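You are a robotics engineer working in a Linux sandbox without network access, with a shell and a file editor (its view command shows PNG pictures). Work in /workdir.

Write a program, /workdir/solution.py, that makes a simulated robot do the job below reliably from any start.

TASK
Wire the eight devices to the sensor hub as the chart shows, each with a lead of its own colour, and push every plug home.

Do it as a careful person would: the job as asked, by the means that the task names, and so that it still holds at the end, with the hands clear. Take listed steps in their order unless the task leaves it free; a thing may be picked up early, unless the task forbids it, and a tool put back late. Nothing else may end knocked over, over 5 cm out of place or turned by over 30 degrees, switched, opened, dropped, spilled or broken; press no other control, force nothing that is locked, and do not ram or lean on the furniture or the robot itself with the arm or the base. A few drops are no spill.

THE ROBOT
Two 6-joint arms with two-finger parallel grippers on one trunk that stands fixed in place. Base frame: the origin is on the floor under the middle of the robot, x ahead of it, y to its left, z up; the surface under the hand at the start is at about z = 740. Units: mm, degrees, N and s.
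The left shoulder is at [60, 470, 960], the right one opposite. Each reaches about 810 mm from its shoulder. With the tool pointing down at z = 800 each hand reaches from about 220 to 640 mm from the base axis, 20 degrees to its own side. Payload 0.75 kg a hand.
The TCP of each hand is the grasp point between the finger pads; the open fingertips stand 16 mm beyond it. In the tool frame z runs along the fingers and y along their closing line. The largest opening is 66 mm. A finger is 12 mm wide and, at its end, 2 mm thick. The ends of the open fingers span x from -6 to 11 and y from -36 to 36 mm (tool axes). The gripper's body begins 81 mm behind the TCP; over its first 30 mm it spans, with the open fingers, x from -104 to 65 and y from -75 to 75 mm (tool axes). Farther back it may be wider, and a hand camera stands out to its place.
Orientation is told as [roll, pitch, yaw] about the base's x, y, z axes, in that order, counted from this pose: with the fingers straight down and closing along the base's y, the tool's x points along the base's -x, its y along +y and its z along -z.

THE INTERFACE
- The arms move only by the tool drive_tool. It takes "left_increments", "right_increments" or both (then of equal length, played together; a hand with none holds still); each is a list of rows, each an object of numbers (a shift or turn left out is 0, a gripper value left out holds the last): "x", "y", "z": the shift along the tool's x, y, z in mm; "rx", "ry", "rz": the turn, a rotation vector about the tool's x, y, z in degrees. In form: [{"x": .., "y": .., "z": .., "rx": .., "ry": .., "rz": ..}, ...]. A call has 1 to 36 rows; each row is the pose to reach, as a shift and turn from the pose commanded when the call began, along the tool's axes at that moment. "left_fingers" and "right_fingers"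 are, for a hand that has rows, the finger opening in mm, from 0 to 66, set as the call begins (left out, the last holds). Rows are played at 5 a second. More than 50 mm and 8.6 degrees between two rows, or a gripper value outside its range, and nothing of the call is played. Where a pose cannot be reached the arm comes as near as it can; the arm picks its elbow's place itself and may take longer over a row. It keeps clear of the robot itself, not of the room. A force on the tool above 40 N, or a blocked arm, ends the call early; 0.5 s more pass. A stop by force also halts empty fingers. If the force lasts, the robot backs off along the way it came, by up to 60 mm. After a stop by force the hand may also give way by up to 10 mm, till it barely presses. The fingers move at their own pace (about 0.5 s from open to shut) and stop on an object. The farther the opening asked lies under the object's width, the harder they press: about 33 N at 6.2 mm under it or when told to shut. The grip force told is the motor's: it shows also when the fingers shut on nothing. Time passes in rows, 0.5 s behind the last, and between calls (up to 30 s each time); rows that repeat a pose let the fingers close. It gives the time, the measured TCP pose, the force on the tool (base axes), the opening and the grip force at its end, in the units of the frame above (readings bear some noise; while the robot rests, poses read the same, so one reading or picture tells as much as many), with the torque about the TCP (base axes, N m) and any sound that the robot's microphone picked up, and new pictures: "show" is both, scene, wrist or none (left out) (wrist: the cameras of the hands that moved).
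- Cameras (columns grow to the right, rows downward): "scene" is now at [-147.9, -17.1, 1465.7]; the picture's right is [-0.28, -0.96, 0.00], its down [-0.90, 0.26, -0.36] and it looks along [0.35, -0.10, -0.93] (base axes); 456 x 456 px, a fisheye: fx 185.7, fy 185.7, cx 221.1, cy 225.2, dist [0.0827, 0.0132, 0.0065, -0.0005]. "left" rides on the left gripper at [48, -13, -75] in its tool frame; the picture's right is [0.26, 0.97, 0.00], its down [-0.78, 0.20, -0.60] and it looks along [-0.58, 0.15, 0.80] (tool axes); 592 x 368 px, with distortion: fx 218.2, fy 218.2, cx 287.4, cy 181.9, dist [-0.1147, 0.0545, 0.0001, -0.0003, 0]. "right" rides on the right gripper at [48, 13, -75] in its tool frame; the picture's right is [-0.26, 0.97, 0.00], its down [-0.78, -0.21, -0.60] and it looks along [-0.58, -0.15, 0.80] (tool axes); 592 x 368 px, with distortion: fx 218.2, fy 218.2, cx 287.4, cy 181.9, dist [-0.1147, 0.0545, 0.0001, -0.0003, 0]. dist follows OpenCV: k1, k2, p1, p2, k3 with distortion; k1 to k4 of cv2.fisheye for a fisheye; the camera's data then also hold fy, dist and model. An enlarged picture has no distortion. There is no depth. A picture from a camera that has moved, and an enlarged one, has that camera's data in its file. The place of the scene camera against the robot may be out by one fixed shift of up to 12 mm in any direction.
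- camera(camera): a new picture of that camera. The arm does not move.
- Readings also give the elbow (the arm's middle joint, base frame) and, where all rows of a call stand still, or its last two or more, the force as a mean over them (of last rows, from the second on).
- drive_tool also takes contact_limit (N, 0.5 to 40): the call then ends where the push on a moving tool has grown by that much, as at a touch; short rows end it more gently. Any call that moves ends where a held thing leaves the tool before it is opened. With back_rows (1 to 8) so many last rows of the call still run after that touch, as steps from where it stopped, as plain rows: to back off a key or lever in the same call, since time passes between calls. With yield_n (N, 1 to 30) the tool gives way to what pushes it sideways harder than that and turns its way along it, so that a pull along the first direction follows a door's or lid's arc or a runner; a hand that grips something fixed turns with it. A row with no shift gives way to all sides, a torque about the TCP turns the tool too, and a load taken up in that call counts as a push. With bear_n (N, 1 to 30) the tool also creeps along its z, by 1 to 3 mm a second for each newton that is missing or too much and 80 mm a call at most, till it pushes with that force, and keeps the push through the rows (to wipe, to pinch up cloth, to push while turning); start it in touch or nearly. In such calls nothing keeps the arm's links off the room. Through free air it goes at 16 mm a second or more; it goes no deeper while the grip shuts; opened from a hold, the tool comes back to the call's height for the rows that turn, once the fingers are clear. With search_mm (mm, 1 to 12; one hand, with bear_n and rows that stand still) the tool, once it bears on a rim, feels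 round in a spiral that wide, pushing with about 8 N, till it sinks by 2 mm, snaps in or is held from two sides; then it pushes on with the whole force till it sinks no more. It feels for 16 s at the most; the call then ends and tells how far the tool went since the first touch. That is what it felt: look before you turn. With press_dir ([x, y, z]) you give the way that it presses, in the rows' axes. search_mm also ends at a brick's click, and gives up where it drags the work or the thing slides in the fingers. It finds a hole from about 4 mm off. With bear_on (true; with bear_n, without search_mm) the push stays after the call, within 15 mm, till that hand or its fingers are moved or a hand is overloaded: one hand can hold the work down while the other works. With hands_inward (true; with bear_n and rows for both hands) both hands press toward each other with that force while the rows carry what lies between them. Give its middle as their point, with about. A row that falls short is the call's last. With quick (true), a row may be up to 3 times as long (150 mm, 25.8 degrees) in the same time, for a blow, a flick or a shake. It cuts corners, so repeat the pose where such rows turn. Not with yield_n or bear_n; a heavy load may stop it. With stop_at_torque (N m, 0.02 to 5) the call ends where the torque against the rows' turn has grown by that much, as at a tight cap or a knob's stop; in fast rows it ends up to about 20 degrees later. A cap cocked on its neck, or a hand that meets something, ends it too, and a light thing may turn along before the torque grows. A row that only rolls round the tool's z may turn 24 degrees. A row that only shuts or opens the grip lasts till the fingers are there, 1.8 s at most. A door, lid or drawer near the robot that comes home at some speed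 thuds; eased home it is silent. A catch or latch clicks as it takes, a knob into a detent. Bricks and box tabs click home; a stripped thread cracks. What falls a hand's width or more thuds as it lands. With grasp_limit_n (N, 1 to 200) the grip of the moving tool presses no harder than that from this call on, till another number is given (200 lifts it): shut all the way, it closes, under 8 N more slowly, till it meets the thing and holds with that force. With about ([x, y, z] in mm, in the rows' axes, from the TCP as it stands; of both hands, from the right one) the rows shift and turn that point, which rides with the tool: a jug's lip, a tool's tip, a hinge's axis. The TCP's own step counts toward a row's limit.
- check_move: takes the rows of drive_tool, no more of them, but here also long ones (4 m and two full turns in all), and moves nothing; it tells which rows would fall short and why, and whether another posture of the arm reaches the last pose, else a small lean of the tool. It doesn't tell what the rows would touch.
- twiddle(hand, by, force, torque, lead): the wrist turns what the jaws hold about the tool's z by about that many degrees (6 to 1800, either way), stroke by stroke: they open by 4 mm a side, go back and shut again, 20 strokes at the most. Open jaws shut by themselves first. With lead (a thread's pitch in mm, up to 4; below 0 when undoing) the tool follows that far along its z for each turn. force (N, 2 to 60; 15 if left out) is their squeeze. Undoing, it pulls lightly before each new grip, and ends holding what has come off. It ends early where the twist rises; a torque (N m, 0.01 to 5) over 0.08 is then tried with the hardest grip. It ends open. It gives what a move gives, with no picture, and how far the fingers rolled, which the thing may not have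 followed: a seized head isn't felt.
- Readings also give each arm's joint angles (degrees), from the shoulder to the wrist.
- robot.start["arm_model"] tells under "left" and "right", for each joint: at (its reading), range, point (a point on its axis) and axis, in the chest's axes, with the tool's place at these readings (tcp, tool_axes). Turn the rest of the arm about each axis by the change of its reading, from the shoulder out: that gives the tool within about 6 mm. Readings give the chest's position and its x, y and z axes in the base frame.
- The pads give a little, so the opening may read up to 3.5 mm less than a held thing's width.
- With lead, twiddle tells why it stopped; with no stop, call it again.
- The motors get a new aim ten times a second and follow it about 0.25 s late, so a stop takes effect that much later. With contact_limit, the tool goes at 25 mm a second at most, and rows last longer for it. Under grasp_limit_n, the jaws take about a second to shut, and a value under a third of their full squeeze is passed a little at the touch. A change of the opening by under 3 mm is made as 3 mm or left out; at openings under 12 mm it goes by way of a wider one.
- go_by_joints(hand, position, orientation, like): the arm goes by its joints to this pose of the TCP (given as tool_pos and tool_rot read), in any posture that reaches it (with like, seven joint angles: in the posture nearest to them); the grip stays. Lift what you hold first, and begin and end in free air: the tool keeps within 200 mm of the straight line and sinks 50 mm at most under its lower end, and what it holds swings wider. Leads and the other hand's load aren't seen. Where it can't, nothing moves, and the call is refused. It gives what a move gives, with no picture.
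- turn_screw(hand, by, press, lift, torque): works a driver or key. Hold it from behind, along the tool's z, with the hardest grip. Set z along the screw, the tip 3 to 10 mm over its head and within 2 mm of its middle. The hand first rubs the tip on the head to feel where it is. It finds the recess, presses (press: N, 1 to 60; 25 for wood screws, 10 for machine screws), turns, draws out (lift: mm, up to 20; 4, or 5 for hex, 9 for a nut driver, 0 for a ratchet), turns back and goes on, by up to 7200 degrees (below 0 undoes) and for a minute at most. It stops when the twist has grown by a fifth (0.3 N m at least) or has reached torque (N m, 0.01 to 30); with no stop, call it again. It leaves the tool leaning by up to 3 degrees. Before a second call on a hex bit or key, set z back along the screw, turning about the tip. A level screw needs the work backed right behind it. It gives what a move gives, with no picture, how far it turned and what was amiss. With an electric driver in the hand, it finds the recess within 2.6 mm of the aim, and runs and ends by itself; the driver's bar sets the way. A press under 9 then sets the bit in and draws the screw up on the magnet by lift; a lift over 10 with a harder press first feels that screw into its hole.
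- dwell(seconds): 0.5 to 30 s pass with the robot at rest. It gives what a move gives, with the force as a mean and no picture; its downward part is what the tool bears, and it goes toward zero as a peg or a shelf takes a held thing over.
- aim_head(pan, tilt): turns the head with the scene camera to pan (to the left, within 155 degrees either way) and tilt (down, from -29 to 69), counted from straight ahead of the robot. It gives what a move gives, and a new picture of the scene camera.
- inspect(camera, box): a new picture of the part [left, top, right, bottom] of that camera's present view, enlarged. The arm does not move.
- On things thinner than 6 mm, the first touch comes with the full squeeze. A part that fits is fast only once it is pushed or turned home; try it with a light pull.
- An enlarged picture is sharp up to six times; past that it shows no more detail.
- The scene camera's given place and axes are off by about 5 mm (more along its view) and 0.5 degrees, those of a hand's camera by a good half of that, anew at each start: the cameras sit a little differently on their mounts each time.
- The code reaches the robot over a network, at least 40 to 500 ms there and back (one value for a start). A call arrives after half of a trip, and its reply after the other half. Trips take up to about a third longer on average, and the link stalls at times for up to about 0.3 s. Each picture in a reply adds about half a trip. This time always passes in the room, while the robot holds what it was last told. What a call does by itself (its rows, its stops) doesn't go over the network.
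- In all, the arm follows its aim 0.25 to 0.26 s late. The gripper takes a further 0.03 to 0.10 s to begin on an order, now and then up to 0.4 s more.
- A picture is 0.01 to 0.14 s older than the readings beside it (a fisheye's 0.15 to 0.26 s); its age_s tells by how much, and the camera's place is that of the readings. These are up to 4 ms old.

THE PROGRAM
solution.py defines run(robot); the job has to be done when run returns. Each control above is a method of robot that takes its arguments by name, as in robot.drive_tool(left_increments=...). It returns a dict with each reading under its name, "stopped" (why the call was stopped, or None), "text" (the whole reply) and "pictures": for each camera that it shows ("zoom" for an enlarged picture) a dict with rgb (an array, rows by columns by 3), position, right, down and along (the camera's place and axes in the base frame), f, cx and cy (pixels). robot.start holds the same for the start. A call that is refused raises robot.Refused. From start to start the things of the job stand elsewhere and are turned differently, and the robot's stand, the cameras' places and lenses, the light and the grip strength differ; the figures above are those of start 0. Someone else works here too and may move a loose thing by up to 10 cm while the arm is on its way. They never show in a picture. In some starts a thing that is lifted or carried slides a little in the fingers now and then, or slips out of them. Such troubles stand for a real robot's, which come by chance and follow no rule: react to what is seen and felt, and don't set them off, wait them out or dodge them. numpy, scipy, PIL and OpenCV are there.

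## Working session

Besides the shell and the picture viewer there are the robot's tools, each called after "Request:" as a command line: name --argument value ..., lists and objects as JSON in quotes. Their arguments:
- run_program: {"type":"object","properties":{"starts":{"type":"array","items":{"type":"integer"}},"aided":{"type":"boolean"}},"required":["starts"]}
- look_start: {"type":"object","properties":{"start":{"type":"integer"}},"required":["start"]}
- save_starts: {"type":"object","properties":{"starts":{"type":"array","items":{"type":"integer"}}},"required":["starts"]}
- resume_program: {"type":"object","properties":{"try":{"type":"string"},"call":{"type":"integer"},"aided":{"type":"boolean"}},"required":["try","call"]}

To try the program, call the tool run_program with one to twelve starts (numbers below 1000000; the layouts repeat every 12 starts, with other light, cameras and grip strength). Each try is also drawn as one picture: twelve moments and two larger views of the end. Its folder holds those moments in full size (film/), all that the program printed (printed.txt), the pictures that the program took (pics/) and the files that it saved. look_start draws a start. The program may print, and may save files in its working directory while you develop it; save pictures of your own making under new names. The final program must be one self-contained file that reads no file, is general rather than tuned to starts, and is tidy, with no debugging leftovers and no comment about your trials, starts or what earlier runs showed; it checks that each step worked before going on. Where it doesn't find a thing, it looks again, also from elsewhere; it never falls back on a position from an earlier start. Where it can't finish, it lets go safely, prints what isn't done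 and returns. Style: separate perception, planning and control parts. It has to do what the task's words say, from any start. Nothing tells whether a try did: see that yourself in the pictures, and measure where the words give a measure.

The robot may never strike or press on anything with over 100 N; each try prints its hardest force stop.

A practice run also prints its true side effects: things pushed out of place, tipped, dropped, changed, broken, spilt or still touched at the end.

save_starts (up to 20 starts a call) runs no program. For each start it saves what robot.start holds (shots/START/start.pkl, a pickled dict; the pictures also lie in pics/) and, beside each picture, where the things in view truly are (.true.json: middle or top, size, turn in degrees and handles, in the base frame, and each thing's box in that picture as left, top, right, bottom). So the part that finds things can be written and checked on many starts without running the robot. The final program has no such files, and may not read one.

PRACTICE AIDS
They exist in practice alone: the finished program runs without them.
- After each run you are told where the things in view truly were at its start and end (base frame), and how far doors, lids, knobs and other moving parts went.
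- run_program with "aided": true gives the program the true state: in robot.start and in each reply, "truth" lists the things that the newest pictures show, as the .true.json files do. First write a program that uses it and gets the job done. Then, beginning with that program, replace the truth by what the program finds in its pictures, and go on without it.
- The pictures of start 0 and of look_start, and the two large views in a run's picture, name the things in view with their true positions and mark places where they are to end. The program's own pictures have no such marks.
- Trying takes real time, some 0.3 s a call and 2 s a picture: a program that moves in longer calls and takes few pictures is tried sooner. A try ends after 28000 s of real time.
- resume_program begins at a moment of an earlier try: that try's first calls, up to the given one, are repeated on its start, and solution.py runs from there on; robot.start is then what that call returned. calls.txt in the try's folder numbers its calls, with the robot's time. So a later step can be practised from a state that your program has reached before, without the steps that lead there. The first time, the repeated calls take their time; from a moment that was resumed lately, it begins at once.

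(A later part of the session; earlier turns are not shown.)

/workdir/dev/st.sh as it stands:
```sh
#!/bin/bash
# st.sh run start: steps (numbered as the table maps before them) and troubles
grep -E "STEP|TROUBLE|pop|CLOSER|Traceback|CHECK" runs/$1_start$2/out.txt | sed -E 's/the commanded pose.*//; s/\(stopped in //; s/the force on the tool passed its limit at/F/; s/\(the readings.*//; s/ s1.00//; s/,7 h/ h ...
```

Request:
run_program --starts '[11,23,35,47,59,71,10,22,70,2,4,16]' --aided true

```text
start 11: the program ran to its end; ended at 959 s after 616 calls; force stops 0; side effects: none; picture: runs/033_start11/film.png
truly, at the start (base frame, mm): yellow lead middle [367.0, 347.0, 758.0]; yellow plug middle [457.0, 423.0, 747.0], turned 133.0 degrees; yellow plug middle [488.0, 381.0, 747.0], turned 103.0 degrees; grey lead middle [349.0, 299.0, 755.0]; grey plug middle [469.0, 254.0, 747.0], turned 68.0 degrees; grey plug middle [445.0, 222.0, 747.0], turned 51.0 degrees; yellow lead middle [349.0, 157.0, 743.0]; yellow plug middle [476.0, 133.0, 747.0], turned -111.0 degrees; yellow plug middle [460.0, 90.0, 747.0], turned -111.0 degrees; grey lead middle [304.0, 26.0, 743.0]; grey plug middle [422.0, -19.0, 747.0], turned -100.0 degrees; grey lead middle [302.0, -138.0, 743.0]; grey plug middle [396.0, -71.0, 747.0], turned -74.0 degrees; grey plug middle [437.0, -110.0, 747.0], turned -74.0 degrees; yellow lead middle [327.0, -153.0, 748.0]; yellow plug middle [450.0, -151.0, 748.0], turned 97.0 degrees
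truly, at the end (base frame, mm): yellow lead middle [326.0, 407.0, 745.0]; yellow plug middle [456.0, 393.0, 747.0], turned 94.0 degrees; yellow plug middle [439.0, 467.0, 748.0], turned 103.0 degrees; grey lead middle [318.0, 317.0, 745.0]; grey plug middle [437.0, 307.0, 747.0], turned 98.0 degrees; grey plug middle [449.0, 333.0, 748.0], turned 87.0 degrees; yellow lead middle [335.0, 226.0, 743.0]; yellow plug middle [467.0, 237.0, 747.0], turned -92.0 degrees; yellow plug middle [456.0, 210.0, 747.0], turned -85.0 degrees; grey lead middle [311.0, 34.0, 743.0]; grey plug middle [435.0, 38.0, 747.0], turned -98.0 degrees; grey plug middle [432.0, 11.0, 747.0], turned -91.0 degrees; grey lead middle [327.0, -95.0, 743.0]; grey plug middle [450.0, -31.0, 747.0], turned -72.0 degrees; grey plug middle [451.0, -113.0, 747.0], turned -78.0 degrees; yellow lead middle [366.0, -289.0, 745.0]
Trying again: the fingers missed a plug.
Trying again: a plug is not where it was seen.

start 23: the program ran to its end; ended at 882 s after 549 calls; force stops 1, the hardest at 40 N; side effects: none; picture: runs/033_start23/film.png
truly, at the start (base frame, mm): yellow lead middle [367.0, 347.0, 758.0]; yellow plug middle [457.0, 423.0, 747.0], turned 133.0 degrees; yellow plug middle [488.0, 381.0, 747.0], turned 103.0 degrees; grey lead middle [349.0, 299.0, 755.0]; grey plug middle [469.0, 254.0, 747.0], turned 68.0 degrees; grey plug middle [445.0, 222.0, 747.0], turned 51.0 degrees; yellow lead middle [349.0, 157.0, 743.0]; yellow plug middle [476.0, 133.0, 747.0], turned -111.0 degrees; yellow plug middle [460.0, 90.0, 747.0], turned -111.0 degrees; grey lead middle [304.0, 26.0, 743.0]; grey plug middle [430.0, 26.0, 747.0], turned -100.0 degrees; grey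 plug middle [422.0, -19.0, 747.0], turned -100.0 degrees; grey lead middle [302.0, -138.0, 743.0]; grey plug middle [396.0, -71.0, 747.0], turned -74.0 degrees; grey plug middle [437.0, -110.0, 747.0], turned -74.0 degrees; yellow lead middle [327.0, -153.0, 748.0]
truly, at the end (base frame, mm): yellow lead middle [324.0, 409.0, 746.0]; yellow plug middle [450.0, 400.0, 748.0], turned 95.0 degrees; yellow plug middle [444.0, 427.0, 747.0], turned 88.0 degrees; grey lead middle [313.0, 344.0, 744.0]; grey plug middle [437.0, 332.0, 747.0], turned -110.0 degrees; grey plug middle [429.0, 280.0, 747.0], turned -107.0 degrees; yellow lead middle [342.0, 222.0, 743.0]; yellow plug middle [472.0, 242.0, 747.0], turned -90.0 degrees; yellow plug middle [466.0, 207.0, 747.0], turned -86.0 degrees; grey lead middle [304.0, 26.0, 743.0]; grey plug middle [430.0, 26.0, 747.0], turned -100.0 degrees; grey plug middle [422.0, -19.0, 747.0], turned -100.0 degrees; grey lead middle [306.0, -136.0, 743.0]; grey plug middle [404.0, -58.0, 747.0], turned -63.0 degrees; grey plug middle [427.0, -91.0, 747.0], turned -61.0 degrees; yellow lead middle [322.0, -217.0, 745.0]
Trying again: the left arm was stopped (stopped in row 1 (left hand): the force on the tool passed its limit at 40 N (the readings are from after the stop); the commanded pose is now the measured one).

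start 35: the program ran to its end; ended at 1058 s after 625 calls; force stops 0; side effects: none; picture: runs/033_start35/film.png
truly, at the start (base frame, mm): yellow lead middle [367.0, 347.0, 758.0]; yellow plug middle [457.0, 423.0, 747.0], turned 133.0 degrees; yellow plug middle [488.0, 381.0, 747.0], turned 103.0 degrees; grey lead middle [349.0, 299.0, 755.0]; grey plug middle [469.0, 254.0, 747.0], turned 68.0 degrees; grey plug middle [445.0, 222.0, 747.0], turned 51.0 degrees; yellow lead middle [349.0, 157.0, 743.0]; yellow plug middle [476.0, 133.0, 747.0], turned -111.0 degrees; yellow plug middle [460.0, 90.0, 747.0], turned -111.0 degrees; grey lead middle [304.0, 26.0, 743.0]; grey plug middle [430.0, 26.0, 747.0], turned -100.0 degrees; grey plug middle [422.0, -19.0, 747.0], turned -100.0 degrees; grey lead middle [302.0, -138.0, 743.0]; grey plug middle [396.0, -71.0, 747.0], turned -74.0 degrees; grey plug middle [437.0, -110.0, 747.0], turned -74.0 degrees; yellow lead middle [327.0, -153.0, 748.0]
truly, at the end (base frame, mm): yellow lead middle [363.0, 427.0, 747.0]; yellow plug middle [460.0, 504.0, 747.0], turned 134.0 degrees; yellow plug middle [484.0, 412.0, 747.0], turned 82.0 degrees; grey lead middle [342.0, 370.0, 744.0]; grey plug middle [464.0, 341.0, 747.0], turned -115.0 degrees; grey plug middle [448.0, 295.0, 747.0], turned -119.0 degrees; yellow lead middle [330.0, 211.0, 743.0]; yellow plug middle [456.0, 243.0, 747.0], turned -82.0 degrees; yellow plug middle [457.0, 208.0, 747.0], turned -81.0 degrees; grey lead middle [304.0, 26.0, 743.0]; grey plug middle [430.0, 26.0, 747.0], turned -100.0 degrees; grey plug middle [422.0, -19.0, 747.0], turned -100.0 degrees; grey lead middle [305.0, -139.0, 743.0]; grey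 plug middle [403.0, -70.0, 747.0], turned -70.0 degrees; grey plug middle [436.0, -107.0, 747.0], turned -71.0 degrees; yellow lead middle [352.0, -136.0, 748.0]

start 47: the program crashed; ended at 217 s after 141 calls; force stops 0; side effects: none; picture: runs/033_start47/film.png
truly, at the start (base frame, mm): yellow lead middle [367.0, 347.0, 758.0]; yellow plug middle [457.0, 423.0, 747.0], turned 133.0 degrees; yellow plug middle [488.0, 381.0, 747.0], turned 103.0 degrees; grey lead middle [349.0, 299.0, 755.0]; grey plug middle [469.0, 254.0, 747.0], turned 68.0 degrees; grey plug middle [445.0, 222.0, 747.0], turned 51.0 degrees; yellow lead middle [349.0, 157.0, 743.0]; yellow plug middle [476.0, 133.0, 747.0], turned -111.0 degrees; yellow plug middle [460.0, 90.0, 747.0], turned -111.0 degrees; grey lead middle [304.0, 26.0, 743.0]; grey plug middle [430.0, 26.0, 747.0], turned -100.0 degrees; grey plug middle [422.0, -19.0, 747.0], turned -100.0 degrees; grey lead middle [302.0, -138.0, 743.0]; grey plug middle [396.0, -71.0, 747.0], turned -74.0 degrees; grey plug middle [437.0, -110.0, 747.0], turned -74.0 degrees; yellow lead middle [327.0, -153.0, 748.0]
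truly, at the end (base frame, mm): yellow lead middle [309.0, 419.0, 746.0]; yellow plug middle [410.0, 508.0, 747.0], turned -66.0 degrees; yellow plug middle [443.0, 386.0, 747.0], turned -93.0 degrees; grey lead middle [302.0, 385.0, 745.0]; grey plug middle [418.0, 354.0, 747.0], turned 80.0 degrees; grey plug middle [411.0, 320.0, 748.0], turned 58.0 degrees; yellow lead middle [349.0, 157.0, 743.0]; yellow plug middle [476.0, 133.0, 747.0], turned -111.0 degrees; yellow plug middle [460.0, 90.0, 747.0], turned -111.0 degrees; grey lead middle [304.0, 26.0, 743.0]; grey plug middle [430.0, 26.0, 747.0], turned -100.0 degrees; grey plug middle [422.0, -19.0, 747.0], turned -100.0 degrees; grey lead middle [302.0, -138.0, 743.0]; grey plug middle [396.0, -71.0, 747.0], turned -74.0 degrees; grey plug middle [437.0, -110.0, 747.0], turned -74.0 degrees; yellow lead middle [327.0, -153.0, 748.0]
py>", line 203, in _run_module_as_main
  File "<frozen runpy>", line 88, in _run_code
  File "solution.py", line 2295, in run
    try: _run2(robot)
         ~~~~~^^^^^^^
  File "solution.py", line 2284, in run
    try: _run(robot)
         ~~~~^^^^^^^
  File "solution.py", line 2219, in run
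    job.work()
    ~~~~~~~~^^
  File "solution.py", line 2202, in work
    step = self.next_step()
  File "solution.py", line 2138, in next_step
    if step := self.planner.next_step(self.table):
               ~~~~~~~~~~~~~~~~~~~~~~^^^^^^^^^^^^
  File "solution.py", line 1400, in next_step
    for step in () if lead.seated() else self._layings_out(table, queue):
                ^^^^^^^^^^^^^^^^^^^^^^^^^^^^^^^^^^^^^^^^^^^^^^^^^^^^^^^^
  File "solution.py", line 1429, in _layings_out
    yield from self._laying_out(table, lead, lanes, way, [other.link for other in queue[:queue.index(lead)]])
  File "solution.py", line 1457, in _laying_out
    yield self._uncrossing(lead, table)
          ~~~~~~~~~~~~~~~~^^^^^^^^^^^^^
  File "solution.py", line 1478, in _uncrossing
    return self._laying(lead, plug, other + way * self.LANE_WIDTH, Clutter(table, self.leads, plug),
           ~~~~~~~~~~~~^^^^^^^^^^^^^^^^^^^^^^^^^^^^^^^^^^^^^^^^^^^^^^^^^^^^^^^^^^^^^^^^^^^^^^^^^^^^^
                        lambda y: np.where(way * (y - other) < 18, np.inf, 0.0))
                        ^^^^^^^^^^^^^^^^^^^^^^^^^^^^^^^^^^^^^^^^^^^^^^^^^^^^^^^^
  File "solution.py", line 1552, in _laying
    for spot, draw in handholds(lead, plug, clutter) for grip in self._grips(plug, spot, draw, (0, 10, 18, 26, 34), clutter)]
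                                                                 ~~~~~~~~~~~^^^^^^^^^^^^^^^^^^^^^^^^^^^^^^^^^^^^^^^^^^^^^^^^
  File "solution.py", line 1531, in _grips
    grip.cost = max(strain(arm, at, 586) for at in [tool] + drawn) + (roll / 6) ** 2 + draw / 40
                ~~~^^^^^^^^^^^^^^^^^^^^^^^^^^^^^^^^^^^^^^^^^^^^^^^
  File "solution.py", line 1531, in <genexpr>
    grip.cost = max(strain(arm, at, 586) for at in [tool] + drawn) + (roll / 6) ** 2 + draw / 40
                    ~~~~~~^^^^^^^^^^^^^^
  File "solution.py", line 1255, in strain
    reach, bend, side, twist = arm.calibration.posture(tool)
                               ~~~~~~~~~~~~~~~~~~~~~~~^^^^^^
  File "solution.py", line 320, in posture
    sin = math.sqrt(1 - cos ** 2)
ValueError: math domain error

start 59: the program ran to its end; ended at 909 s after 601 calls; force stops 0; side effects: none; picture: runs/033_start59/film.png
truly, at the start (base frame, mm): yellow lead middle [367.0, 347.0, 758.0]; yellow plug middle [457.0, 423.0, 747.0], turned 133.0 degrees; yellow plug middle [488.0, 381.0, 747.0], turned 103.0 degrees; grey lead middle [349.0, 299.0, 755.0]; grey plug middle [469.0, 254.0, 747.0], turned 68.0 degrees; grey plug middle [445.0, 222.0, 747.0], turned 51.0 degrees; yellow lead middle [349.0, 157.0, 743.0]; yellow plug middle [476.0, 133.0, 747.0], turned -111.0 degrees; yellow plug middle [460.0, 90.0, 747.0], turned -111.0 degrees; grey lead middle [304.0, 26.0, 743.0]; grey plug middle [430.0, 26.0, 747.0], turned -100.0 degrees; grey plug middle [422.0, -19.0, 747.0], turned -100.0 degrees; grey lead middle [302.0, -138.0, 743.0]; grey plug middle [396.0, -71.0, 747.0], turned -74.0 degrees; grey plug middle [437.0, -110.0, 747.0], turned -74.0 degrees; yellow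 lead middle [327.0, -153.0, 748.0]
truly, at the end (base frame, mm): yellow lead middle [279.0, 403.0, 745.0]; yellow plug middle [402.0, 400.0, 748.0], turned 99.0 degrees; yellow plug middle [402.0, 426.0, 747.0], turned 91.0 degrees; grey lead middle [321.0, 326.0, 743.0]; grey plug middle [442.0, 349.0, 747.0], turned -87.0 degrees; grey plug middle [448.0, 333.0, 747.0], turned -81.0 degrees; yellow lead middle [327.0, 202.0, 743.0]; yellow plug middle [456.0, 238.0, 747.0], turned -78.0 degrees; yellow plug middle [448.0, 208.0, 747.0], turned -74.0 degrees; grey lead middle [304.0, 26.0, 743.0]; grey plug middle [430.0, 26.0, 747.0], turned -100.0 degrees; grey plug middle [422.0, -19.0, 747.0], turned -100.0 degrees; grey lead middle [295.0, -255.0, 743.0]; grey plug middle [382.0, -163.0, 747.0], turned -44.0 degrees; grey plug middle [391.0, -176.0, 747.0], turned -43.0 degrees; yellow lead middle [420.0, -197.0, 746.0]
Trying again: a plug is not where it was seen.

start 71: the program ran to its end; ended at 1088 s after 629 calls; force stops 0; side effects: none; picture: runs/033_start71/film.png
truly, at the start (base frame, mm): yellow lead middle [367.0, 347.0, 758.0]; yellow plug middle [457.0, 423.0, 747.0], turned 133.0 degrees; yellow plug middle [487.0, 381.0, 747.0], turned 103.0 degrees; grey lead middle [349.0, 299.0, 755.0]; grey plug middle [469.0, 254.0, 747.0], turned 68.0 degrees; grey plug middle [445.0, 222.0, 747.0], turned 51.0 degrees; yellow lead middle [349.0, 157.0, 743.0]; yellow plug middle [476.0, 133.0, 747.0], turned -111.0 degrees; yellow plug middle [460.0, 90.0, 747.0], turned -111.0 degrees; grey lead middle [304.0, 26.0, 743.0]; grey plug middle [422.0, -19.0, 747.0], turned -100.0 degrees; grey lead middle [302.0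, -138.0, 743.0]; grey plug middle [396.0, -71.0, 747.0], turned -74.0 degrees; grey plug middle [437.0, -110.0, 747.0], turned -74.0 degrees; yellow lead middle [327.0, -153.0, 748.0]; yellow plug middle [450.0, -151.0, 748.0], turned 97.0 degrees
truly, at the end (base frame, mm): yellow lead middle [303.0, 331.0, 745.0]; yellow plug middle [411.0, 214.0, 747.0], turned 54.0 degrees; yellow plug middle [406.0, 450.0, 747.0], turned 125.0 degrees; grey lead middle [293.0, 250.0, 746.0]; grey plug middle [347.0, 118.0, 748.0], turned 35.0 degrees; grey plug middle [426.0, 223.0, 747.0], turned 62.0 degrees; yellow lead middle [364.0, 97.0, 743.0]; yellow plug middle [491.0, 108.0, 747.0], turned -106.0 degrees; yellow plug middle [479.0, 13.0, 747.0], turned -115.0 degrees; grey lead middle [344.0, -37.0, 743.0]; grey plug middle [464.0, -30.0, 747.0], turned -103.0 degrees; grey plug middle [469.0, -64.0, 747.0], turned -93.0 degrees; grey lead middle [318.0, -152.0, 743.0]; grey plug middle [433.0, -96.0, 747.0], turned -71.0 degrees; grey plug middle [443.0, -134.0, 747.0], turned -72.0 degrees; yellow lead middle [335.0, -206.0, 745.0]

start 10: the program ran to its end; ended at 545 s after 363 calls; force stops 0; side effects: none; picture: runs/033_start10/film.png
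truly, at the start (base frame, mm): yellow lead middle [349.0, 358.0, 745.0]; yellow plug middle [463.0, 386.0, 748.0], turned 112.0 degrees; yellow plug middle [474.0, 348.0, 747.0], turned 83.0 degrees; grey lead middle [362.0, 276.0, 743.0]; grey plug middle [488.0, 248.0, 747.0], turned -110.0 degrees; grey plug middle [471.0, 213.0, 747.0], turned -110.0 degrees; yellow lead middle [288.0, 130.0, 743.0]; yellow plug middle [417.0, 139.0, 747.0], turned -96.0 degrees; yellow plug middle [413.0, 94.0, 747.0], turned -96.0 degrees; grey lead middle [303.0, 61.0, 743.0]; grey plug middle [428.0, 45.0, 747.0], turned -108.0 degrees; grey plug middle [414.0, 1.0, 747.0], turned -108.0 degrees; grey lead middle [271.0, -98.0, 743.0]; grey plug middle [393.0, -58.0, 747.0], turned -82.0 degrees; grey plug middle [399.0, -104.0, 747.0], turned -82.0 degrees; yellow lead middle [369.0, -162.0, 743.0]
truly, at the end (base frame, mm): yellow lead middle [319.0, 420.0, 744.0]; yellow plug middle [440.0, 465.0, 750.0], turned 117.0 degrees; yellow plug middle [428.0, 440.0, 747.0], turned 86.0 degrees; grey lead middle [341.0, 305.0, 743.0]; grey plug middle [469.0, 328.0, 747.0], turned -86.0 degrees; grey plug middle [464.0, 297.0, 747.0], turned -82.0 degrees; yellow lead middle [311.0, 205.0, 743.0]; yellow plug middle [438.0, 239.0, 747.0], turned -80.0 degrees; yellow plug middle [435.0, 208.0, 747.0], turned -77.0 degrees; grey lead middle [303.0, 61.0, 743.0]; grey plug middle [428.0, 45.0, 747.0], turned -108.0 degrees; grey plug middle [414.0, 1.0, 747.0], turned -108.0 degrees; grey lead middle [271.0, -98.0, 743.0]; grey plug middle [393.0, -58.0, 747.0], turned -82.0 degrees; grey plug middle [399.0, -104.0, 747.0], turned -82.0 degrees; yellow lead middle [324.0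, -297.0, 743.0]

start 22: the program ran to its end; ended at 707 s after 392 calls; force stops 0; side effects: none; picture: runs/033_start22/film.png
truly, at the start (base frame, mm): yellow lead middle [349.0, 358.0, 745.0]; yellow plug middle [463.0, 386.0, 748.0], turned 112.0 degrees; yellow plug middle [474.0, 348.0, 747.0], turned 83.0 degrees; grey lead middle [362.0, 276.0, 743.0]; grey plug middle [488.0, 249.0, 747.0], turned -110.0 degrees; grey plug middle [471.0, 213.0, 747.0], turned -110.0 degrees; yellow lead middle [288.0, 130.0, 743.0]; yellow plug middle [417.0, 139.0, 747.0], turned -96.0 degrees; yellow plug middle [413.0, 94.0, 747.0], turned -96.0 degrees; grey lead middle [303.0, 61.0, 743.0]; grey plug middle [428.0, 45.0, 747.0], turned -108.0 degrees; grey plug middle [414.0, 2.0, 747.0], turned -108.0 degrees; grey lead middle [271.0, -98.0, 743.0]; grey plug middle [393.0, -58.0, 747.0], turned -82.0 degrees; grey plug middle [399.0, -104.0, 747.0], turned -82.0 degrees; yellow lead middle [369.0, -162.0, 743.0]
truly, at the end (base frame, mm): yellow lead middle [344.0, 424.0, 745.0]; yellow plug middle [466.0, 422.0, 748.0], turned 101.0 degrees; yellow plug middle [468.0, 441.0, 747.0], turned 90.0 degrees; grey lead middle [342.0, 316.0, 743.0]; grey plug middle [470.0, 333.0, 747.0], turned -92.0 degrees; grey plug middle [464.0, 298.0, 747.0], turned -87.0 degrees; yellow lead middle [323.0, 226.0, 743.0]; yellow plug middle [445.0, 254.0, 747.0], turned -89.0 degrees; yellow plug middle [454.0, 229.0, 747.0], turned -79.0 degrees; grey lead middle [303.0, 61.0, 743.0]; grey plug middle [428.0, 45.0, 747.0], turned -108.0 degrees; grey plug middle [414.0, 2.0, 747.0], turned -108.0 degrees; grey lead middle [271.0, -98.0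, 743.0]; grey plug middle [393.0, -58.0, 747.0], turned -82.0 degrees; grey plug middle [399.0, -104.0, 747.0], turned -82.0 degrees; yellow lead middle [328.0, -295.0, 743.0]

start 70: the program ran to its end; ended at 517 s after 333 calls; force stops 0; side effects: none; picture: runs/033_start70/film.png
truly, at the start (base frame, mm): yellow lead middle [349.0, 358.0, 745.0]; yellow plug middle [463.0, 386.0, 748.0], turned 112.0 degrees; yellow plug middle [474.0, 348.0, 747.0], turned 83.0 degrees; grey lead middle [362.0, 276.0, 743.0]; grey plug middle [488.0, 248.0, 747.0], turned -110.0 degrees; grey plug middle [471.0, 213.0, 747.0], turned -110.0 degrees; yellow lead middle [288.0, 130.0, 743.0]; yellow plug middle [417.0, 139.0, 747.0], turned -96.0 degrees; yellow plug middle [413.0, 94.0, 747.0], turned -96.0 degrees; grey lead middle [303.0, 61.0, 743.0]; grey plug middle [428.0, 45.0, 747.0], turned -108.0 degrees; grey plug middle [414.0, 1.0, 747.0], turned -108.0 degrees; grey lead middle [271.0, -98.0, 743.0]; grey plug middle [393.0, -58.0, 747.0], turned -82.0 degrees; grey plug middle [399.0, -104.0, 747.0], turned -82.0 degrees; yellow lead middle [369.0, -162.0, 743.0]
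truly, at the end (base frame, mm): yellow lead middle [314.0, 408.0, 745.0]; yellow plug middle [437.0, 406.0, 748.0], turned 101.0 degrees; yellow plug middle [436.0, 426.0, 748.0], turned 87.0 degrees; grey lead middle [342.0, 304.0, 743.0]; grey plug middle [469.0, 334.0, 747.0], turned -81.0 degrees; grey plug middle [465.0, 296.0, 747.0], turned -82.0 degrees; yellow lead middle [290.0, 212.0, 743.0]; yellow plug middle [418.0, 244.0, 747.0], turned -81.0 degrees; yellow plug middle [415.0, 211.0, 747.0], turned -79.0 degrees; grey lead middle [303.0, 60.0, 743.0]; grey plug middle [428.0, 45.0, 747.0], turned -108.0 degrees; grey plug middle [414.0, 1.0, 747.0], turned -108.0 degrees; grey lead middle [271.0, -98.0, 743.0]; grey plug middle [393.0, -58.0, 747.0], turned -82.0 degrees; grey plug middle [399.0, -104.0, 747.0], turned -82.0 degrees; yellow lead middle [337.0, -301.0, 743.0]

start 2: the program ran to its end; ended at 1103 s after 605 calls; force stops 1, the hardest at 40 N; side effects: none; picture: runs/033_start2/film.png
truly, at the start (base frame, mm): yellow lead middle [354.0, 316.0, 743.0]; yellow plug middle [472.0, 359.0, 747.0], turned -81.0 degrees; yellow plug middle [479.0, 313.0, 747.0], turned -80.0 degrees; grey lead middle [291.0, 185.0, 746.0]; grey plug middle [393.0, 267.0, 747.0], turned -60.0 degrees; grey plug middle [414.0, 218.0, 748.0], turned -62.0 degrees; yellow lead middle [303.0, 210.0, 745.0]; yellow plug middle [421.0, 159.0, 747.0], turned -119.0 degrees; yellow plug middle [393.0, 116.0, 747.0], turned -127.0 degrees; grey lead middle [379.0, 12.0, 743.0]; grey plug middle [471.0, 98.0, 747.0], turned -58.0 degrees; grey plug middle [495.0, 59.0, 747.0], turned -58.0 degrees; grey lead middle [315.0, -135.0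, 743.0]; grey plug middle [428.0, -74.0, 747.0], turned -74.0 degrees; grey plug middle [437.0, -109.0, 747.0], turned -67.0 degrees; yellow lead middle [298.0, -206.0, 744.0]
truly, at the end (base frame, mm): yellow lead middle [333.0, 397.0, 743.0]; yellow plug middle [460.0, 414.0, 748.0], turned -92.0 degrees; yellow plug middle [452.0, 379.0, 747.0], turned -86.0 degrees; grey lead middle [297.0, 273.0, 746.0]; grey plug middle [404.0, 341.0, 747.0], turned -67.0 degrees; grey plug middle [416.0, 311.0, 747.0], turned -59.0 degrees; yellow lead middle [324.0, 249.0, 744.0]; yellow plug middle [456.0, 240.0, 747.0], turned -93.0 degrees; yellow plug middle [444.0, 225.0, 747.0], turned -92.0 degrees; grey lead middle [306.0, 2.0, 743.0]; grey plug middle [423.0, 43.0, 747.0], turned -74.0 degrees; grey plug middle [426.0, 27.0, 748.0], turned -69.0 degrees; grey lead middle [315.0, -135.0, 743.0]; grey plug middle [428.0, -73.0, 747.0], turned -73.0 degrees; grey plug middle [437.0, -109.0, 747.0], turned -67.0 degrees; yellow lead middle [310.0, -280.0, 743.0]
Trying again: the fingers landed on something.
Trying again: the right arm was stopped (stopped in row 1 (right hand): the force on the tool passed its limit at 40 N (the readings are from after the stop); the commanded pose is now the measured one).

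start 4: the program ran to its end; ended at 1013 s after 597 calls; force stops 0; side effects: none; picture: runs/033_start4/film.png
truly, at the start (base frame, mm): yellow lead middle [322.0, 289.0, 743.0]; yellow plug middle [431.0, 350.0, 747.0], turned -71.0 degrees; yellow plug middle [446.0, 306.0, 747.0], turned -71.0 degrees; grey lead middle [325.0, 264.0, 748.0]; grey plug middle [444.0, 272.0, 748.0], turned 101.0 degrees; grey plug middle [449.0, 233.0, 747.0], turned 73.0 degrees; yellow lead middle [296.0, 163.0, 743.0]; yellow plug middle [422.0, 145.0, 747.0], turned -108.0 degrees; yellow plug middle [413.0, 106.0, 747.0], turned -108.0 degrees; grey lead middle [279.0, 60.0, 743.0]; grey plug middle [404.0, 43.0, 747.0], turned -109.0 degrees; grey plug middle [389.0, -1.0, 747.0], turned -109.0 degrees; grey lead middle [351.0, -42.0, 743.0]; grey plug middle [476.0, -9.0, 747.0], turned -93.0 degrees; grey plug middle [474.0, -55.0, 747.0], turned -93.0 degrees; yellow lead middle [330.0, -122.0, 743.0]
truly, at the end (base frame, mm): yellow lead middle [318.0, 410.0, 743.0]; yellow plug middle [439.0, 420.0, 747.0], turned -96.0 degrees; yellow plug middle [444.0, 388.0, 747.0], turned -90.0 degrees; grey lead middle [348.0, 311.0, 744.0]; grey plug middle [410.0, 178.0, 749.0], turned 41.0 degrees; grey plug middle [494.0, 331.0, 747.0], turned 85.0 degrees; yellow lead middle [320.0, 231.0, 746.0]; yellow plug middle [444.0, 241.0, 747.0], turned -97.0 degrees; yellow plug middle [451.0, 213.0, 747.0], turned -88.0 degrees; grey lead middle [283.0, 96.0, 743.0]; grey plug middle [383.0, 36.0, 747.0], turned -134.0 degrees; grey plug middle [384.0, 14.0, 747.0], turned -124.0 degrees; grey lead middle [350.0, -42.0, 743.0]; grey plug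 middle [476.0, -8.0, 747.0], turned -92.0 degrees; grey plug middle [474.0, -55.0, 747.0], turned -93.0 degrees; yellow lead middle [330.0, -122.0, 743.0]
Trying again: the fingers landed on something.

start 16: the program ran to its end; ended at 689 s after 429 calls; force stops 0; side effects: none; picture: runs/033_start16/film.png
truly, at the start (base frame, mm): yellow lead middle [322.0, 289.0, 743.0]; yellow plug middle [431.0, 350.0, 747.0], turned -71.0 degrees; yellow plug middle [446.0, 306.0, 747.0], turned -71.0 degrees; grey lead middle [325.0, 264.0, 748.0]; grey plug middle [444.0, 272.0, 748.0], turned 101.0 degrees; grey plug middle [449.0, 234.0, 747.0], turned 73.0 degrees; yellow lead middle [296.0, 163.0, 743.0]; yellow plug middle [422.0, 145.0, 747.0], turned -108.0 degrees; yellow plug middle [413.0, 106.0, 747.0], turned -108.0 degrees; grey lead middle [279.0, 60.0, 743.0]; grey plug middle [404.0, 43.0, 747.0], turned -109.0 degrees; grey plug middle [389.0, -1.0, 747.0], turned -109.0 degrees; grey lead middle [351.0, -42.0, 743.0]; grey plug middle [476.0, -9.0, 747.0], turned -93.0 degrees; grey plug middle [474.0, -55.0, 747.0], turned -93.0 degrees; yellow lead middle [330.0, -122.0, 743.0]
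truly, at the end (base frame, mm): yellow lead middle [334.0, 404.0, 743.0]; yellow plug middle [456.0, 424.0, 747.0], turned -90.0 degrees; yellow plug middle [459.0, 373.0, 747.0], turned -94.0 degrees; grey lead middle [317.0, 314.0, 745.0]; grey plug middle [435.0, 287.0, 747.0], turned 93.0 degrees; grey plug middle [449.0, 344.0, 748.0], turned 97.0 degrees; yellow lead middle [311.0, 228.0, 743.0]; yellow plug middle [441.0, 245.0, 747.0], turned -92.0 degrees; yellow plug middle [436.0, 212.0, 747.0], turned -86.0 degrees; grey lead middle [282.0, 94.0, 743.0]; grey plug middle [381.0, 40.0, 747.0], turned -135.0 degrees; grey plug middle [387.0, 14.0, 747.0], turned -121.0 degrees; grey lead middle [351.0, -42.0, 743.0]; grey plug middle [476.0, -9.0, 747.0], turned -93.0 degrees; grey plug middle [474.0, -55.0, 747.0], turned -93.0 degrees; yellow lead middle [333.0, -291.0, 743.0]
```

```bash
cd /workdir && cat src/15_arm.py && cat dev/b4.py | head -40
```

```text
class Kinematics:
    """An arm's six joints as its readings tell them, in the base frame."""

    def __init__(self, model, chest):
        self.used = [j for j, axis in enumerate(model['axis']) if np.any(axis)]
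        self.home, self.limits = (np.array(model[key], float)[self.used] for key in ('at', 'range'))
        self.points = apply(chest, np.array(model['point'])[self.used])
        self.axes = unit(np.array(model['axis'], float)[self.used]) @ chest[:3, :3].T
        axes = Rotation.from_matrix(np.array(model['tool_axes']).T).as_matrix()
        self.tool = chest @ pose(model['tcp'], axes)

    def chain(self, joints):
        """The tool's pose, and a point and the axis of each joint."""
        frame, points, axes = np.eye(4), [], []
        for point, axis, angle in zip(self.points, self.axes, joints - self.home):
            points.append(apply(frame, point))
            axes.append(frame[:3, :3] @ axis)
            rotation = turn(axis * angle)
            frame = frame @ pose(point - rotation @ point, rotation)
        return frame @ self.tool, np.array(points), np.array(axes)

    def forward(self, joints):
        return self.chain(joints)[0]

    def jacobian(self, joints):
        """Shift and turn of the tool for a degree of each joint."""
        tool, points, axes = self.chain(joints)
        return np.c_[np.radians(np.cross(axes, tool[:3, 3] - points)), axes].T

    def solve(self, goal, joints):
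        """The joint angles near the given ones that reach the goal, or None."""
        for _ in range(80):
            step = np.linalg.solve(self.jacobian(joints), difference(goal, self.forward(joints)))
            largest = np.abs(step).max()
            joints = joints + step * min(1.0, 10.0 / max(largest, 1e-9))
            if largest < 1e-3:
                return joints
        return None

    def loads(self, joints):
        """The lever with which the weight beyond each joint turns it, as a part of the upper arm's length."""
        tool, points, axes = self.chain(joints)
        hand = apply(tool, (0, 0, -110))
        middles = np.array([hand, (points[2] + hand) / 2, (points[3] + hand) / 2, hand, hand, hand])
        return (np.cross(middles - points, -Z) * axes).sum(1) / np.linalg.norm(self.points[2] - self.points[1])


class Calibration:
    """Where a hand truly is in the rack frame for given joint readings.

    The readings are out by an offset and a sag of each joint. These, the camera's seat on
    the hand and the place of the base are fitted to what the hand's camera sees of the rack.
    """
    SPREAD = np.r_[[2.0] * 6, [1.0] * 6, [3.0] * 3, [0.3] * 3, 12, 12, 1.0, 0.1, 0.1, 1.0]

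    def __init__(self, kinematics, base, mount):
        self.kinematics, self.given_base, self.given_mount = kinematics, base, mount
        self.sights = []
        self._set(np.zeros(len(self.SPREAD)))

    def _set(self, values):
        self.values, self.offset, self.sag = values, values[:6], values[6:12]
        self.mount = self.given_mount @ small_pose(values[12:18])
        self.base = small_pose(values[18:]) @ self.given_base

    def _errors(self, joints):
        return self.offset + self.sag * self.kinematics.loads(joints)

    def tool(self, joints):
        return self.base @ self.kinematics.forward(joints + self._errors(joints))

    def joints(self, tool, near):
        """The joint readings at which the hand has this true pose, or None."""
        true = self.kinematics.solve(inverse(self.base) @ tool, near + self._errors(near))
        return None if true is None else true - self._errors(true - self._errors(true))

    def posture(self, tool):
        """For a tool pose: the reach from shoulder to wrist, the wrist's bend, its downward part and its twist."""
        _, shoulder, elbow, _, wrist, _ = self.kinematics.points
        upper, lower = np.linalg.norm(elbow - shoulder), np.linalg.norm(wrist - elbow)
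        span = apply(tool @ inverse(self.kinematics.tool), wrist) - apply(self.base, shoulder)
        reach, outward = np.linalg.norm(span), unit(span)
        up = unit(Z - outward * outward[2])
        cos = min((lower ** 2 + reach ** 2 - upper ** 2) / (2 * lower * reach), 1.0)
        sin = math.sqrt(1 - cos ** 2)
        along, below = tool[:3, 2] @ (cos * outward - sin * up), tool[:3, 2] @ (-sin * outward - cos * up)
        twist = heading_of(np.cross(tool[:3, 1], Z)) - heading_of(span)
        return reach, math.degrees(math.acos(along)), math.degrees(math.atan2(below, along)), twist

    def place(self, view, joints):
        """The view of the hand's camera at these joint readings, in the rack frame."""
        given = self.kinematics.forward(joints) @ self.given_mount
        return view.moved(self.tool(joints) @ self.mount @ inverse(given))

    def fit(self):
        def errors(values):
            self._set(values)
            misses = [(self.place(v, q).project(p) - uv).ravel() / 0.6 for v, q, p, uv in self.sights]
            return np.concatenate(misses + [values / self.SPREAD])

        self._set(least_squares(errors, self.values, loss='soft_l1', x_scale=self.SPREAD).x)


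exec(open('dev/lg.py').read())
import sys
def topview(views,step=1.25):
    g=Grid.level(-135,0,165,480,step,PLUG_RADIUS); f=Grid(g.point(-.25,-.25),g.down/2,g.right/2,2*np.array(g.shape))
    im=cv2.resize(mosaic(views,f)[0],g.shape[::-1],interpolation=cv2.INTER_AREA)
    return g,np.clip(255*(im/min(255,np.percentile(im,99.7)))**0.8,0,255).astype(np.uint8)[...,::-1].copy()
if __name__=='__main__':
    E=[e for e in load(sys.argv[1]) if e['tag']=='table']
    ims=[]
    for k in map(int,sys.argv[2].split(',')):
        if k>=len(E): continue
        g,im=topview([unpv(v) for v in E[k]['views']]); cv2.putText(im,'%d call %d'%(k,E[k]['n']),(5,255),0,.5,(0,255,0)); ims.append(im)
    if len(ims)%2: ims.append(ims[0]*0)
    cv2.imwrite('/tmp/m.png',np.vstack([np.hstack(ims[i:i+2]) for i in range(0,len(ims),2)])); print(len(E))
```

```bash
cd /workdir && for s in 11 23 35 47; do echo == $s; bash dev/st.sh 033 $s | cut -c1-110; done
```

```text
== 11
#0 48 lay 1 L(-57,412 h11 s0.83) -> (-100,480 h43) l26 r0/0 hz 0.0 c3.2
#1 67 drag 1 L(-106,474 h39 s0.80) -> (-123,449 h-2) spot -151 draw 0 l0 r0/0 hz 0.0 c1.5
#2 84 drag 1 L(-112,479 h9 s0.83) -> (-121,398 h-18) spot -173 draw 0 l0 r0/0 hz 0.0 c0.0
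#3 102 lay 2 L(-90,304 h-24 s0.60) -> (-130,244 h-45) l10 r0/0 hz 0.5 c0.6
#4 121 unhook 3 L(-68,164 h-20 s0.89) -> (-70,148 h-24) l10 r0/0 hz 0.0 c1.1
#5 139 drag 2 L(-126,246 h-40 s0.81) -> (-116,334 h-8) spot -175 draw 0 l0 r0/0 hz 0.0 c0.0
#6 157 unhook 2 L(-136,262 h-30 s0.82) -> (-90,200 h-39) l10 r0/0 hz 0.0 c2.8
#7 175 drag 1 L(-114,497 h29 s0.85) -> (-116,418 h-11) spot -175 draw 0 l0 r0/0 hz 0.0 c0.0
#8 193 lay 2 L(-108,260 h-41 s0.82) -> (-80,324 h-13) l18 r0/0 hz 0.0 c0.6
#9 211 unhook 1 L(-114,466 h20 s0.79) -> (-100,416 h3) l10 r0/0 hz 2.6 c4.3
#10 229 unhook 2 L(-70,454 h10 s0.75) -> (-70,388 h-8) l18 r0/0 hz 0.0 c2.0
#11 247 drag 2 L(-54,335 h-2 s0.83) -> (-112,345 h2) spot -174 draw 0 l0 r0/0 hz 0.0 c0.0
#12 264 drag 3 L(-68,150 h-30 s0.86) -> (-96,288 h-4) spot -174 draw 0 l0 r0/0 hz 0.0 c0.0
#13 280 lay 3 L(-106,203 h-30 s0.86) -> (-90,280 h0) l10 r0/0 hz 0.0 c0.4
#14 298 lay 3 L(-110,155 h-30 s0.85) -> (-90,240 h0) l10 r0/0 hz 0.0 c0.5
#15 316 drag 2 L(-94,336 h-7 s0.69) -> (-110,275 h-22) spot -175 draw 0 l0 r0/0 hz 0.0 c0.0
#16 334 drag 8 R(-44,-400 h10 s0.85) -> (-97,-440 h6) spot -175 draw 0 l0 r0/0 hz 0.0 c0.0
#17 352 lay 8 R(-88,-392 h12 s0.71) -> (-80,-452 h-1) l10 r0/0 hz 1.4 c2.0
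#18 370 lay 8 R(-87,-373 h10 s0.85) -> (-80,-412 h2) spot -9 draw 0 l10 r0/0 hz 0.0 c1.7
#19 388 drag 7 R(-64,-290 h22 s0.81) -> (-90,-386 h-7) spot -174 draw 0 l0 r0/0 hz 0.0 c0.0
#20 405 lay 7 R(-92,-284 h22 s0.67) -> (-80,-368 h-1) l18 r0/0 hz 0.0 c1.3
#21 424 lay 7 R(-94,-259 h21 s0.81) -> (-80,-324 h3) l18 r0/0 hz 0.0 c0.6
#22 444 lay 6 R(-93,-158 h-20 s0.88) -> (-70,-44 h12) l10 r0/0 hz 0.0 c5.0
#23 463 unhook 4 L(-111,56 h-11 s0.82) -> (-110,72 h-3) l18 r0/0 hz 0.0 c0.3
#24 482 unhook 4 L(-117,18 h-10 s0.84) -> (-110,40 h-4) l26 r0/0 hz 0.0 c1.0
#25 501 unhook 5 R(-135,-38 h21 s0.83) -> (-90,8 h32) l18 r0/0 hz 0.0 c2.8
#26 520 unhook 6 R(-32,-56 h10 s0.79) -> (-60,-28 h18) l18 r0/0 hz 0.0 c3.0
#27 539 unhook 6 R(-28,-46 h21 s0.80) -> (-60,-116 h-5) l26 r0/0 hz 0.0 c5.9
#28 558 drag 6 R(-34,-160 h9 s0.78) -> (-99,-281 h-1) spot -175 draw 0 l0 r0/0 hz 0.0 c0.0
#29 575 drag 6 R(-68,-226 h19 s0.81) -> (-97,-280 h7) spot -175 draw 0 l0 r0/0 hz 0.0 c0.0
     583 TROUBLE the fingers missed a plug
#30 590 drag 6 R(-27,-229 h12 s0.74) -> (-100,-293 h-2) spot -174 draw 0 l0 r0/0 hz 0.0 c0.0
#31 607 lay 6 R(-68,-259 h10 s0.87) -> (-70,-280 h0) l18 r0/0 hz 0.0 c1.2
     609 TROUBLE a plug is not where it was seen
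== 23
#0 48 lay 2 L(-74,284 h-20 s0.84) -> (-60,368 h-4) spot -9 draw 0 l18 r0/0 hz 0.0 c3.1
#1 66 lay 1 L(-60,380 h3 s0.67) -> (-70,440 h18) spot -22 draw 0 l10 r0/0 hz 2.0 c4.3
#2 85 drag 1 L(-56,428 h9 s0.81) -> (-105,416 h-8) spot -175 draw 0 l0 r0/0 hz 0.0 c0.0
#3 102 lay 1 L(-99,432 h-1 s0.85) -> (-100,452 h4) l10 r0/0 hz 0.0 c0.2
#4 120 drag 2 L(-138,222 h-58 s0.74) -> (-118,342 h-12) spot -174 draw 0 l0 r0/0 hz 0.0 c0.0
#5 139 unhook 1 L(-110,430 h0 s0.84) -> (-110,480 h12) l10 r0/0 hz 0.0 c0.3
#6 157 lay 2 L(-132,275 h-40 s0.75) -> (-90,368 h-11) l10 r0/0 hz 1.5 c1.9
#7 175 lay 2 L(-147,252 h-38 s0.76) -> (-110,324 h-17) l10 r0/0 hz 0.0 c0.1
#8 194 drag 3 L(-68,164 h-20 s0.90) -> (-90,270 h-4) spot -175 draw 0 l0 r0/0 hz 0.0 c0.0
#9 211 lay 3 L(-105,178 h-30 s0.78) -> (-80,280 h2) l18 r0/0 hz 0.5 c1.2
#10 229 lay 3 L(-93,160 h-21 s0.90) -> (-80,236 h3) l18 r0/0 hz 0.0 c0.9
#11 248 drag 2 L(-106,322 h-13 s0.78) -> (-115,346 h10) spot -175 draw 0 l0 r0/0 hz 0.0 c0.0
#12 267 drag 1 L(-96,458 h19 s0.87) -> (-104,437 h-1) spot -174 draw 0 l0 r0/0 hz 0.0 c0.0
#13 284 drag 2 L(-112,310 h-18 s0.77) -> (-106,328 h1) spot -175 draw 0 l0 r0/0 hz 0.0 c0.0
     292 TROUBLE the left arm was stopped row 1 (left hand): F 40 N 
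#14 300 drag 8 R(-44,-400 h9 s0.86) -> (-96,-473 h-4) spot -175 draw 0 l0 r0/0 hz 0.0 c0.0
#15 317 lay 8 R(-98,-424 h11 s0.88) -> (-100,-452 h-1) l10 r0/0 hz 0.0 c0.5
#16 335 drag 7 R(-66,-290 h22 s0.83) -> (-90,-374 h-3) spot -175 draw 0 l0 r0/0 hz 0.0 c0.0
#17 352 lay 7 R(-93,-304 h21 s0.83) -> (-80,-368 h-1) l18 r0/0 hz 0.0 c1.2
#18 370 lay 7 R(-94,-262 h19 s0.80) -> (-80,-324 h1) l18 r0/0 hz 0.0 c0.7
#19 388 drag 6 R(-96,-158 h-20 s0.91) -> (-105,-262 h-8) spot -188 draw 0 l0 r0/0 hz 1.2 c2.2
#20 405 lay 6 R(-110,-187 h12 s0.86) -> (-140,-124 h32) l10 r0/0 hz 0.0 c0.9
#21 423 lay 6 R(-130,-134 h21 s0.71) -> (-90,-280 h-4) spot 11 draw 0 l18 r0/0 hz 0.3 c2.2
#22 443 lay 6 R(-92,-268 h-21 s0.88) -> (-70,-92 h31) l10 r0/0 hz 0.0 c4.3
#23 461 drag 6 R(-129,-118 h79 s0.70) -> (-171,-168 h79) spot -160 draw 0 l0 r0/0 hz 0.0 c0.0
#24 478 lay 6 R(-106,-160 h31 s0.84) -> (-70,-256 h8) l18 r0/0 hz 0.0 c3.6
#25 496 lay 6 R(-74,-260 h-9 s0.82) -> (-80,-100 h42) l18 r0/0 hz 0.0 c2.9
#26 514 drag 6 R(-96,-120 h42 s0.86) -> (-78,-276 h-16) spot -172 draw 0 l0 r0/0 hz 0.0 c0.0
#27 531 lay 6 R(-92,-163 h21 s0.86) -> (-120,-108 h34) l10 r0/0 hz 0.0 c1.1
== 35
#0 48 lay 1 L(-57,412 h11 s0.85) -> (-100,480 h43) l26 r0/0 hz 0.0 c3.1
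#1 66 lay 2 L(-96,254 h-32 s0.80) -> (-70,324 h-12) l18 r0/0 hz 0.0 c1.1
#2 86 drag 3 L(-68,164 h-20 s0.90) -> (-91,272 h-4) spot -175 draw 0 l0 r0/0 hz 0.0 c0.0
#3 103 drag 2 L(-62,323 h-10 s0.83) -> (-100,339 h-3) spot -135 draw 0 l0 r0/0 hz 0.3 c2.8
#4 120 drag 1 L(-94,454 h20 s0.89) -> (-118,401 h-12) spot -174 draw 0 l0 r0/0 hz 0.0 c0.0
#5 138 lay 3 L(-117,197 h-39 s0.85) -> (-100,280 h-0) l10 r0/0 hz 0.0 c0.3
#6 156 lay 3 L(-104,152 h-21 s0.89) -> (-90,236 h5) l10 r0/0 hz 0.0 c0.6
#7 174 drag 2 L(-99,352 h-1 s0.83) -> (-99,320 h3) spot -175 draw 0 l0 r0/0 hz 0.0 c0.0
#8 191 drag 1 L(-108,449 h9 s0.85) -> (-122,385 h-23) spot -174 draw 0 l0 r0/0 hz 0.0 c0.0
#9 208 drag 2 L(-106,341 h-8 s0.79) -> (-105,324 h1) spot -174 draw 0 l0 r0/0 hz 0.0 c0.0
#10 225 drag 1 L(-111,452 h10 s0.88) -> (-114,404 h-17) spot -175 draw 0 l0 r0/0 hz 0.0 c0.0
#11 242 lay 2 L(-106,401 h-10 s0.83) -> (-110,368 h-12) l10 r0/0 hz 0.0 c0.1
#12 259 lay 1 L(-117,490 h29 s0.83) -> (-100,412 h1) l10 r0/0 hz 0.0 c0.3
#13 278 drag 8 R(-44,-400 h10 s0.86) -> (-99,-492 h-12) spot -175 draw 0 l0 r0/0 hz 0.0 c0.0
#14 294 lay 8 R(-90,-397 h12 s0.76) -> (-80,-452 h-1) l10 r0/0 hz 0.7 c1.4
#15 314 lay 1 L(-104,418 h-8 s0.67) -> (-110,480 h17) spot 11 draw 0 l10 r0/0 hz 0.1 c1.4
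#16 332 unhook 2 L(-100,368 h-10 s0.83) -> (-90,432 h6) l10 r0/0 hz 0.0 c4.8
#17 350 lay 2 L(-87,431 h1 s0.85) -> (-100,368 h-18) l10 r0/0 hz 0.0 c1.7
#18 368 unhook 1 L(-80,461 h18 s0.80) -> (-80,476 h6) l10 r0/0 hz 0.0 c0.6
#19 385 unhook 2 L(-90,371 h-19 s0.80) -> (-70,424 h-2) l18 r0/0 hz 0.0 c2.8
#20 404 lay 1 L(-64,344 h-32 s0.83) -> (-60,456 h4) l18 r0/0 hz 0.0 c4.5
#21 422 lay 2 L(-87,450 h-21 s0.56) -> (-100,368 h-24) l10 r0/0 hz 3.1 c3.5
#22 440 lay 1 L(-63,382 h-19 s0.71) -> (-60,412 h0) spot -9 draw 0 l18 r0/0 hz 1.9 c4.4
#23 458 lay 1 L(-64,390 h-21 s0.87) -> (-60,448 h0) spot -9 draw 0 l18 r0/0 hz 0.0 c3.2
#24 476 lay 2 L(-82,479 h7 s0.60) -> (-90,368 h-20) l10 r0/0 hz 3.0 c3.4
#25 495 lay 8 R(-92,-374 h9 s0.85) -> (-90,-408 h3) l10 r0/0 hz 0.0 c0.7
#26 515 unhook 2 L(-86,372 h-19 s0.80) -> (-60,480 h11) l10 r0/0 hz 0.0 c3.6
#27 533 lay 2 L(-57,484 h10 s0.81) -> (-80,368 h-27) l18 r0/0 hz 0.0 c0.8
#28 551 drag 7 R(-64,-290 h22 s0.81) -> (-89,-378 h-5) spot -174 draw 0 l0 r0/0 hz 0.0 c0.0
#29 569 lay 7 R(-92,-289 h22 s0.75) -> (-80,-368 h-2) l18 r0/0 hz 0.0 c1.0
#30 587 lay 7 R(-94,-271 h19 s0.79) -> (-80,-324 h2) l18 r0/0 hz 0.0 c0.8
#31 606 lay 6 R(-94,-158 h-20 s0.90) -> (-60,-100 h-2) l10 r0/0 hz 0.0 c5.6
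== 47
#0 48 lay 2 L(-72,284 h-21 s0.82) -> (-60,368 h-4) spot -9 draw 0 l18 r0/0 hz 0.0 c3.2
#1 65 lay 2 L(-90,268 h-32 s0.77) -> (-70,324 h-14) l18 r0/0 hz 0.0 c1.1
#2 85 lay 2 L(-60,347 h-3 s0.70) -> (-60,368 h-1) spot -22 draw 0 l10 r0/0 hz 0.0 c2.8
#3 106 drag 1 L(-147,530 h60 s0.72) -> (-126,502 h17) spot -166 draw 0 l0 r0/0 hz 0.0 c0.5
#4 124 drag 1 L(-136,530 h30 s0.66) -> (-123,480 h8) spot -143 draw 0 l0 r0/0 hz 0.0 c2.0
     141 Traceback (most recent call last):
```

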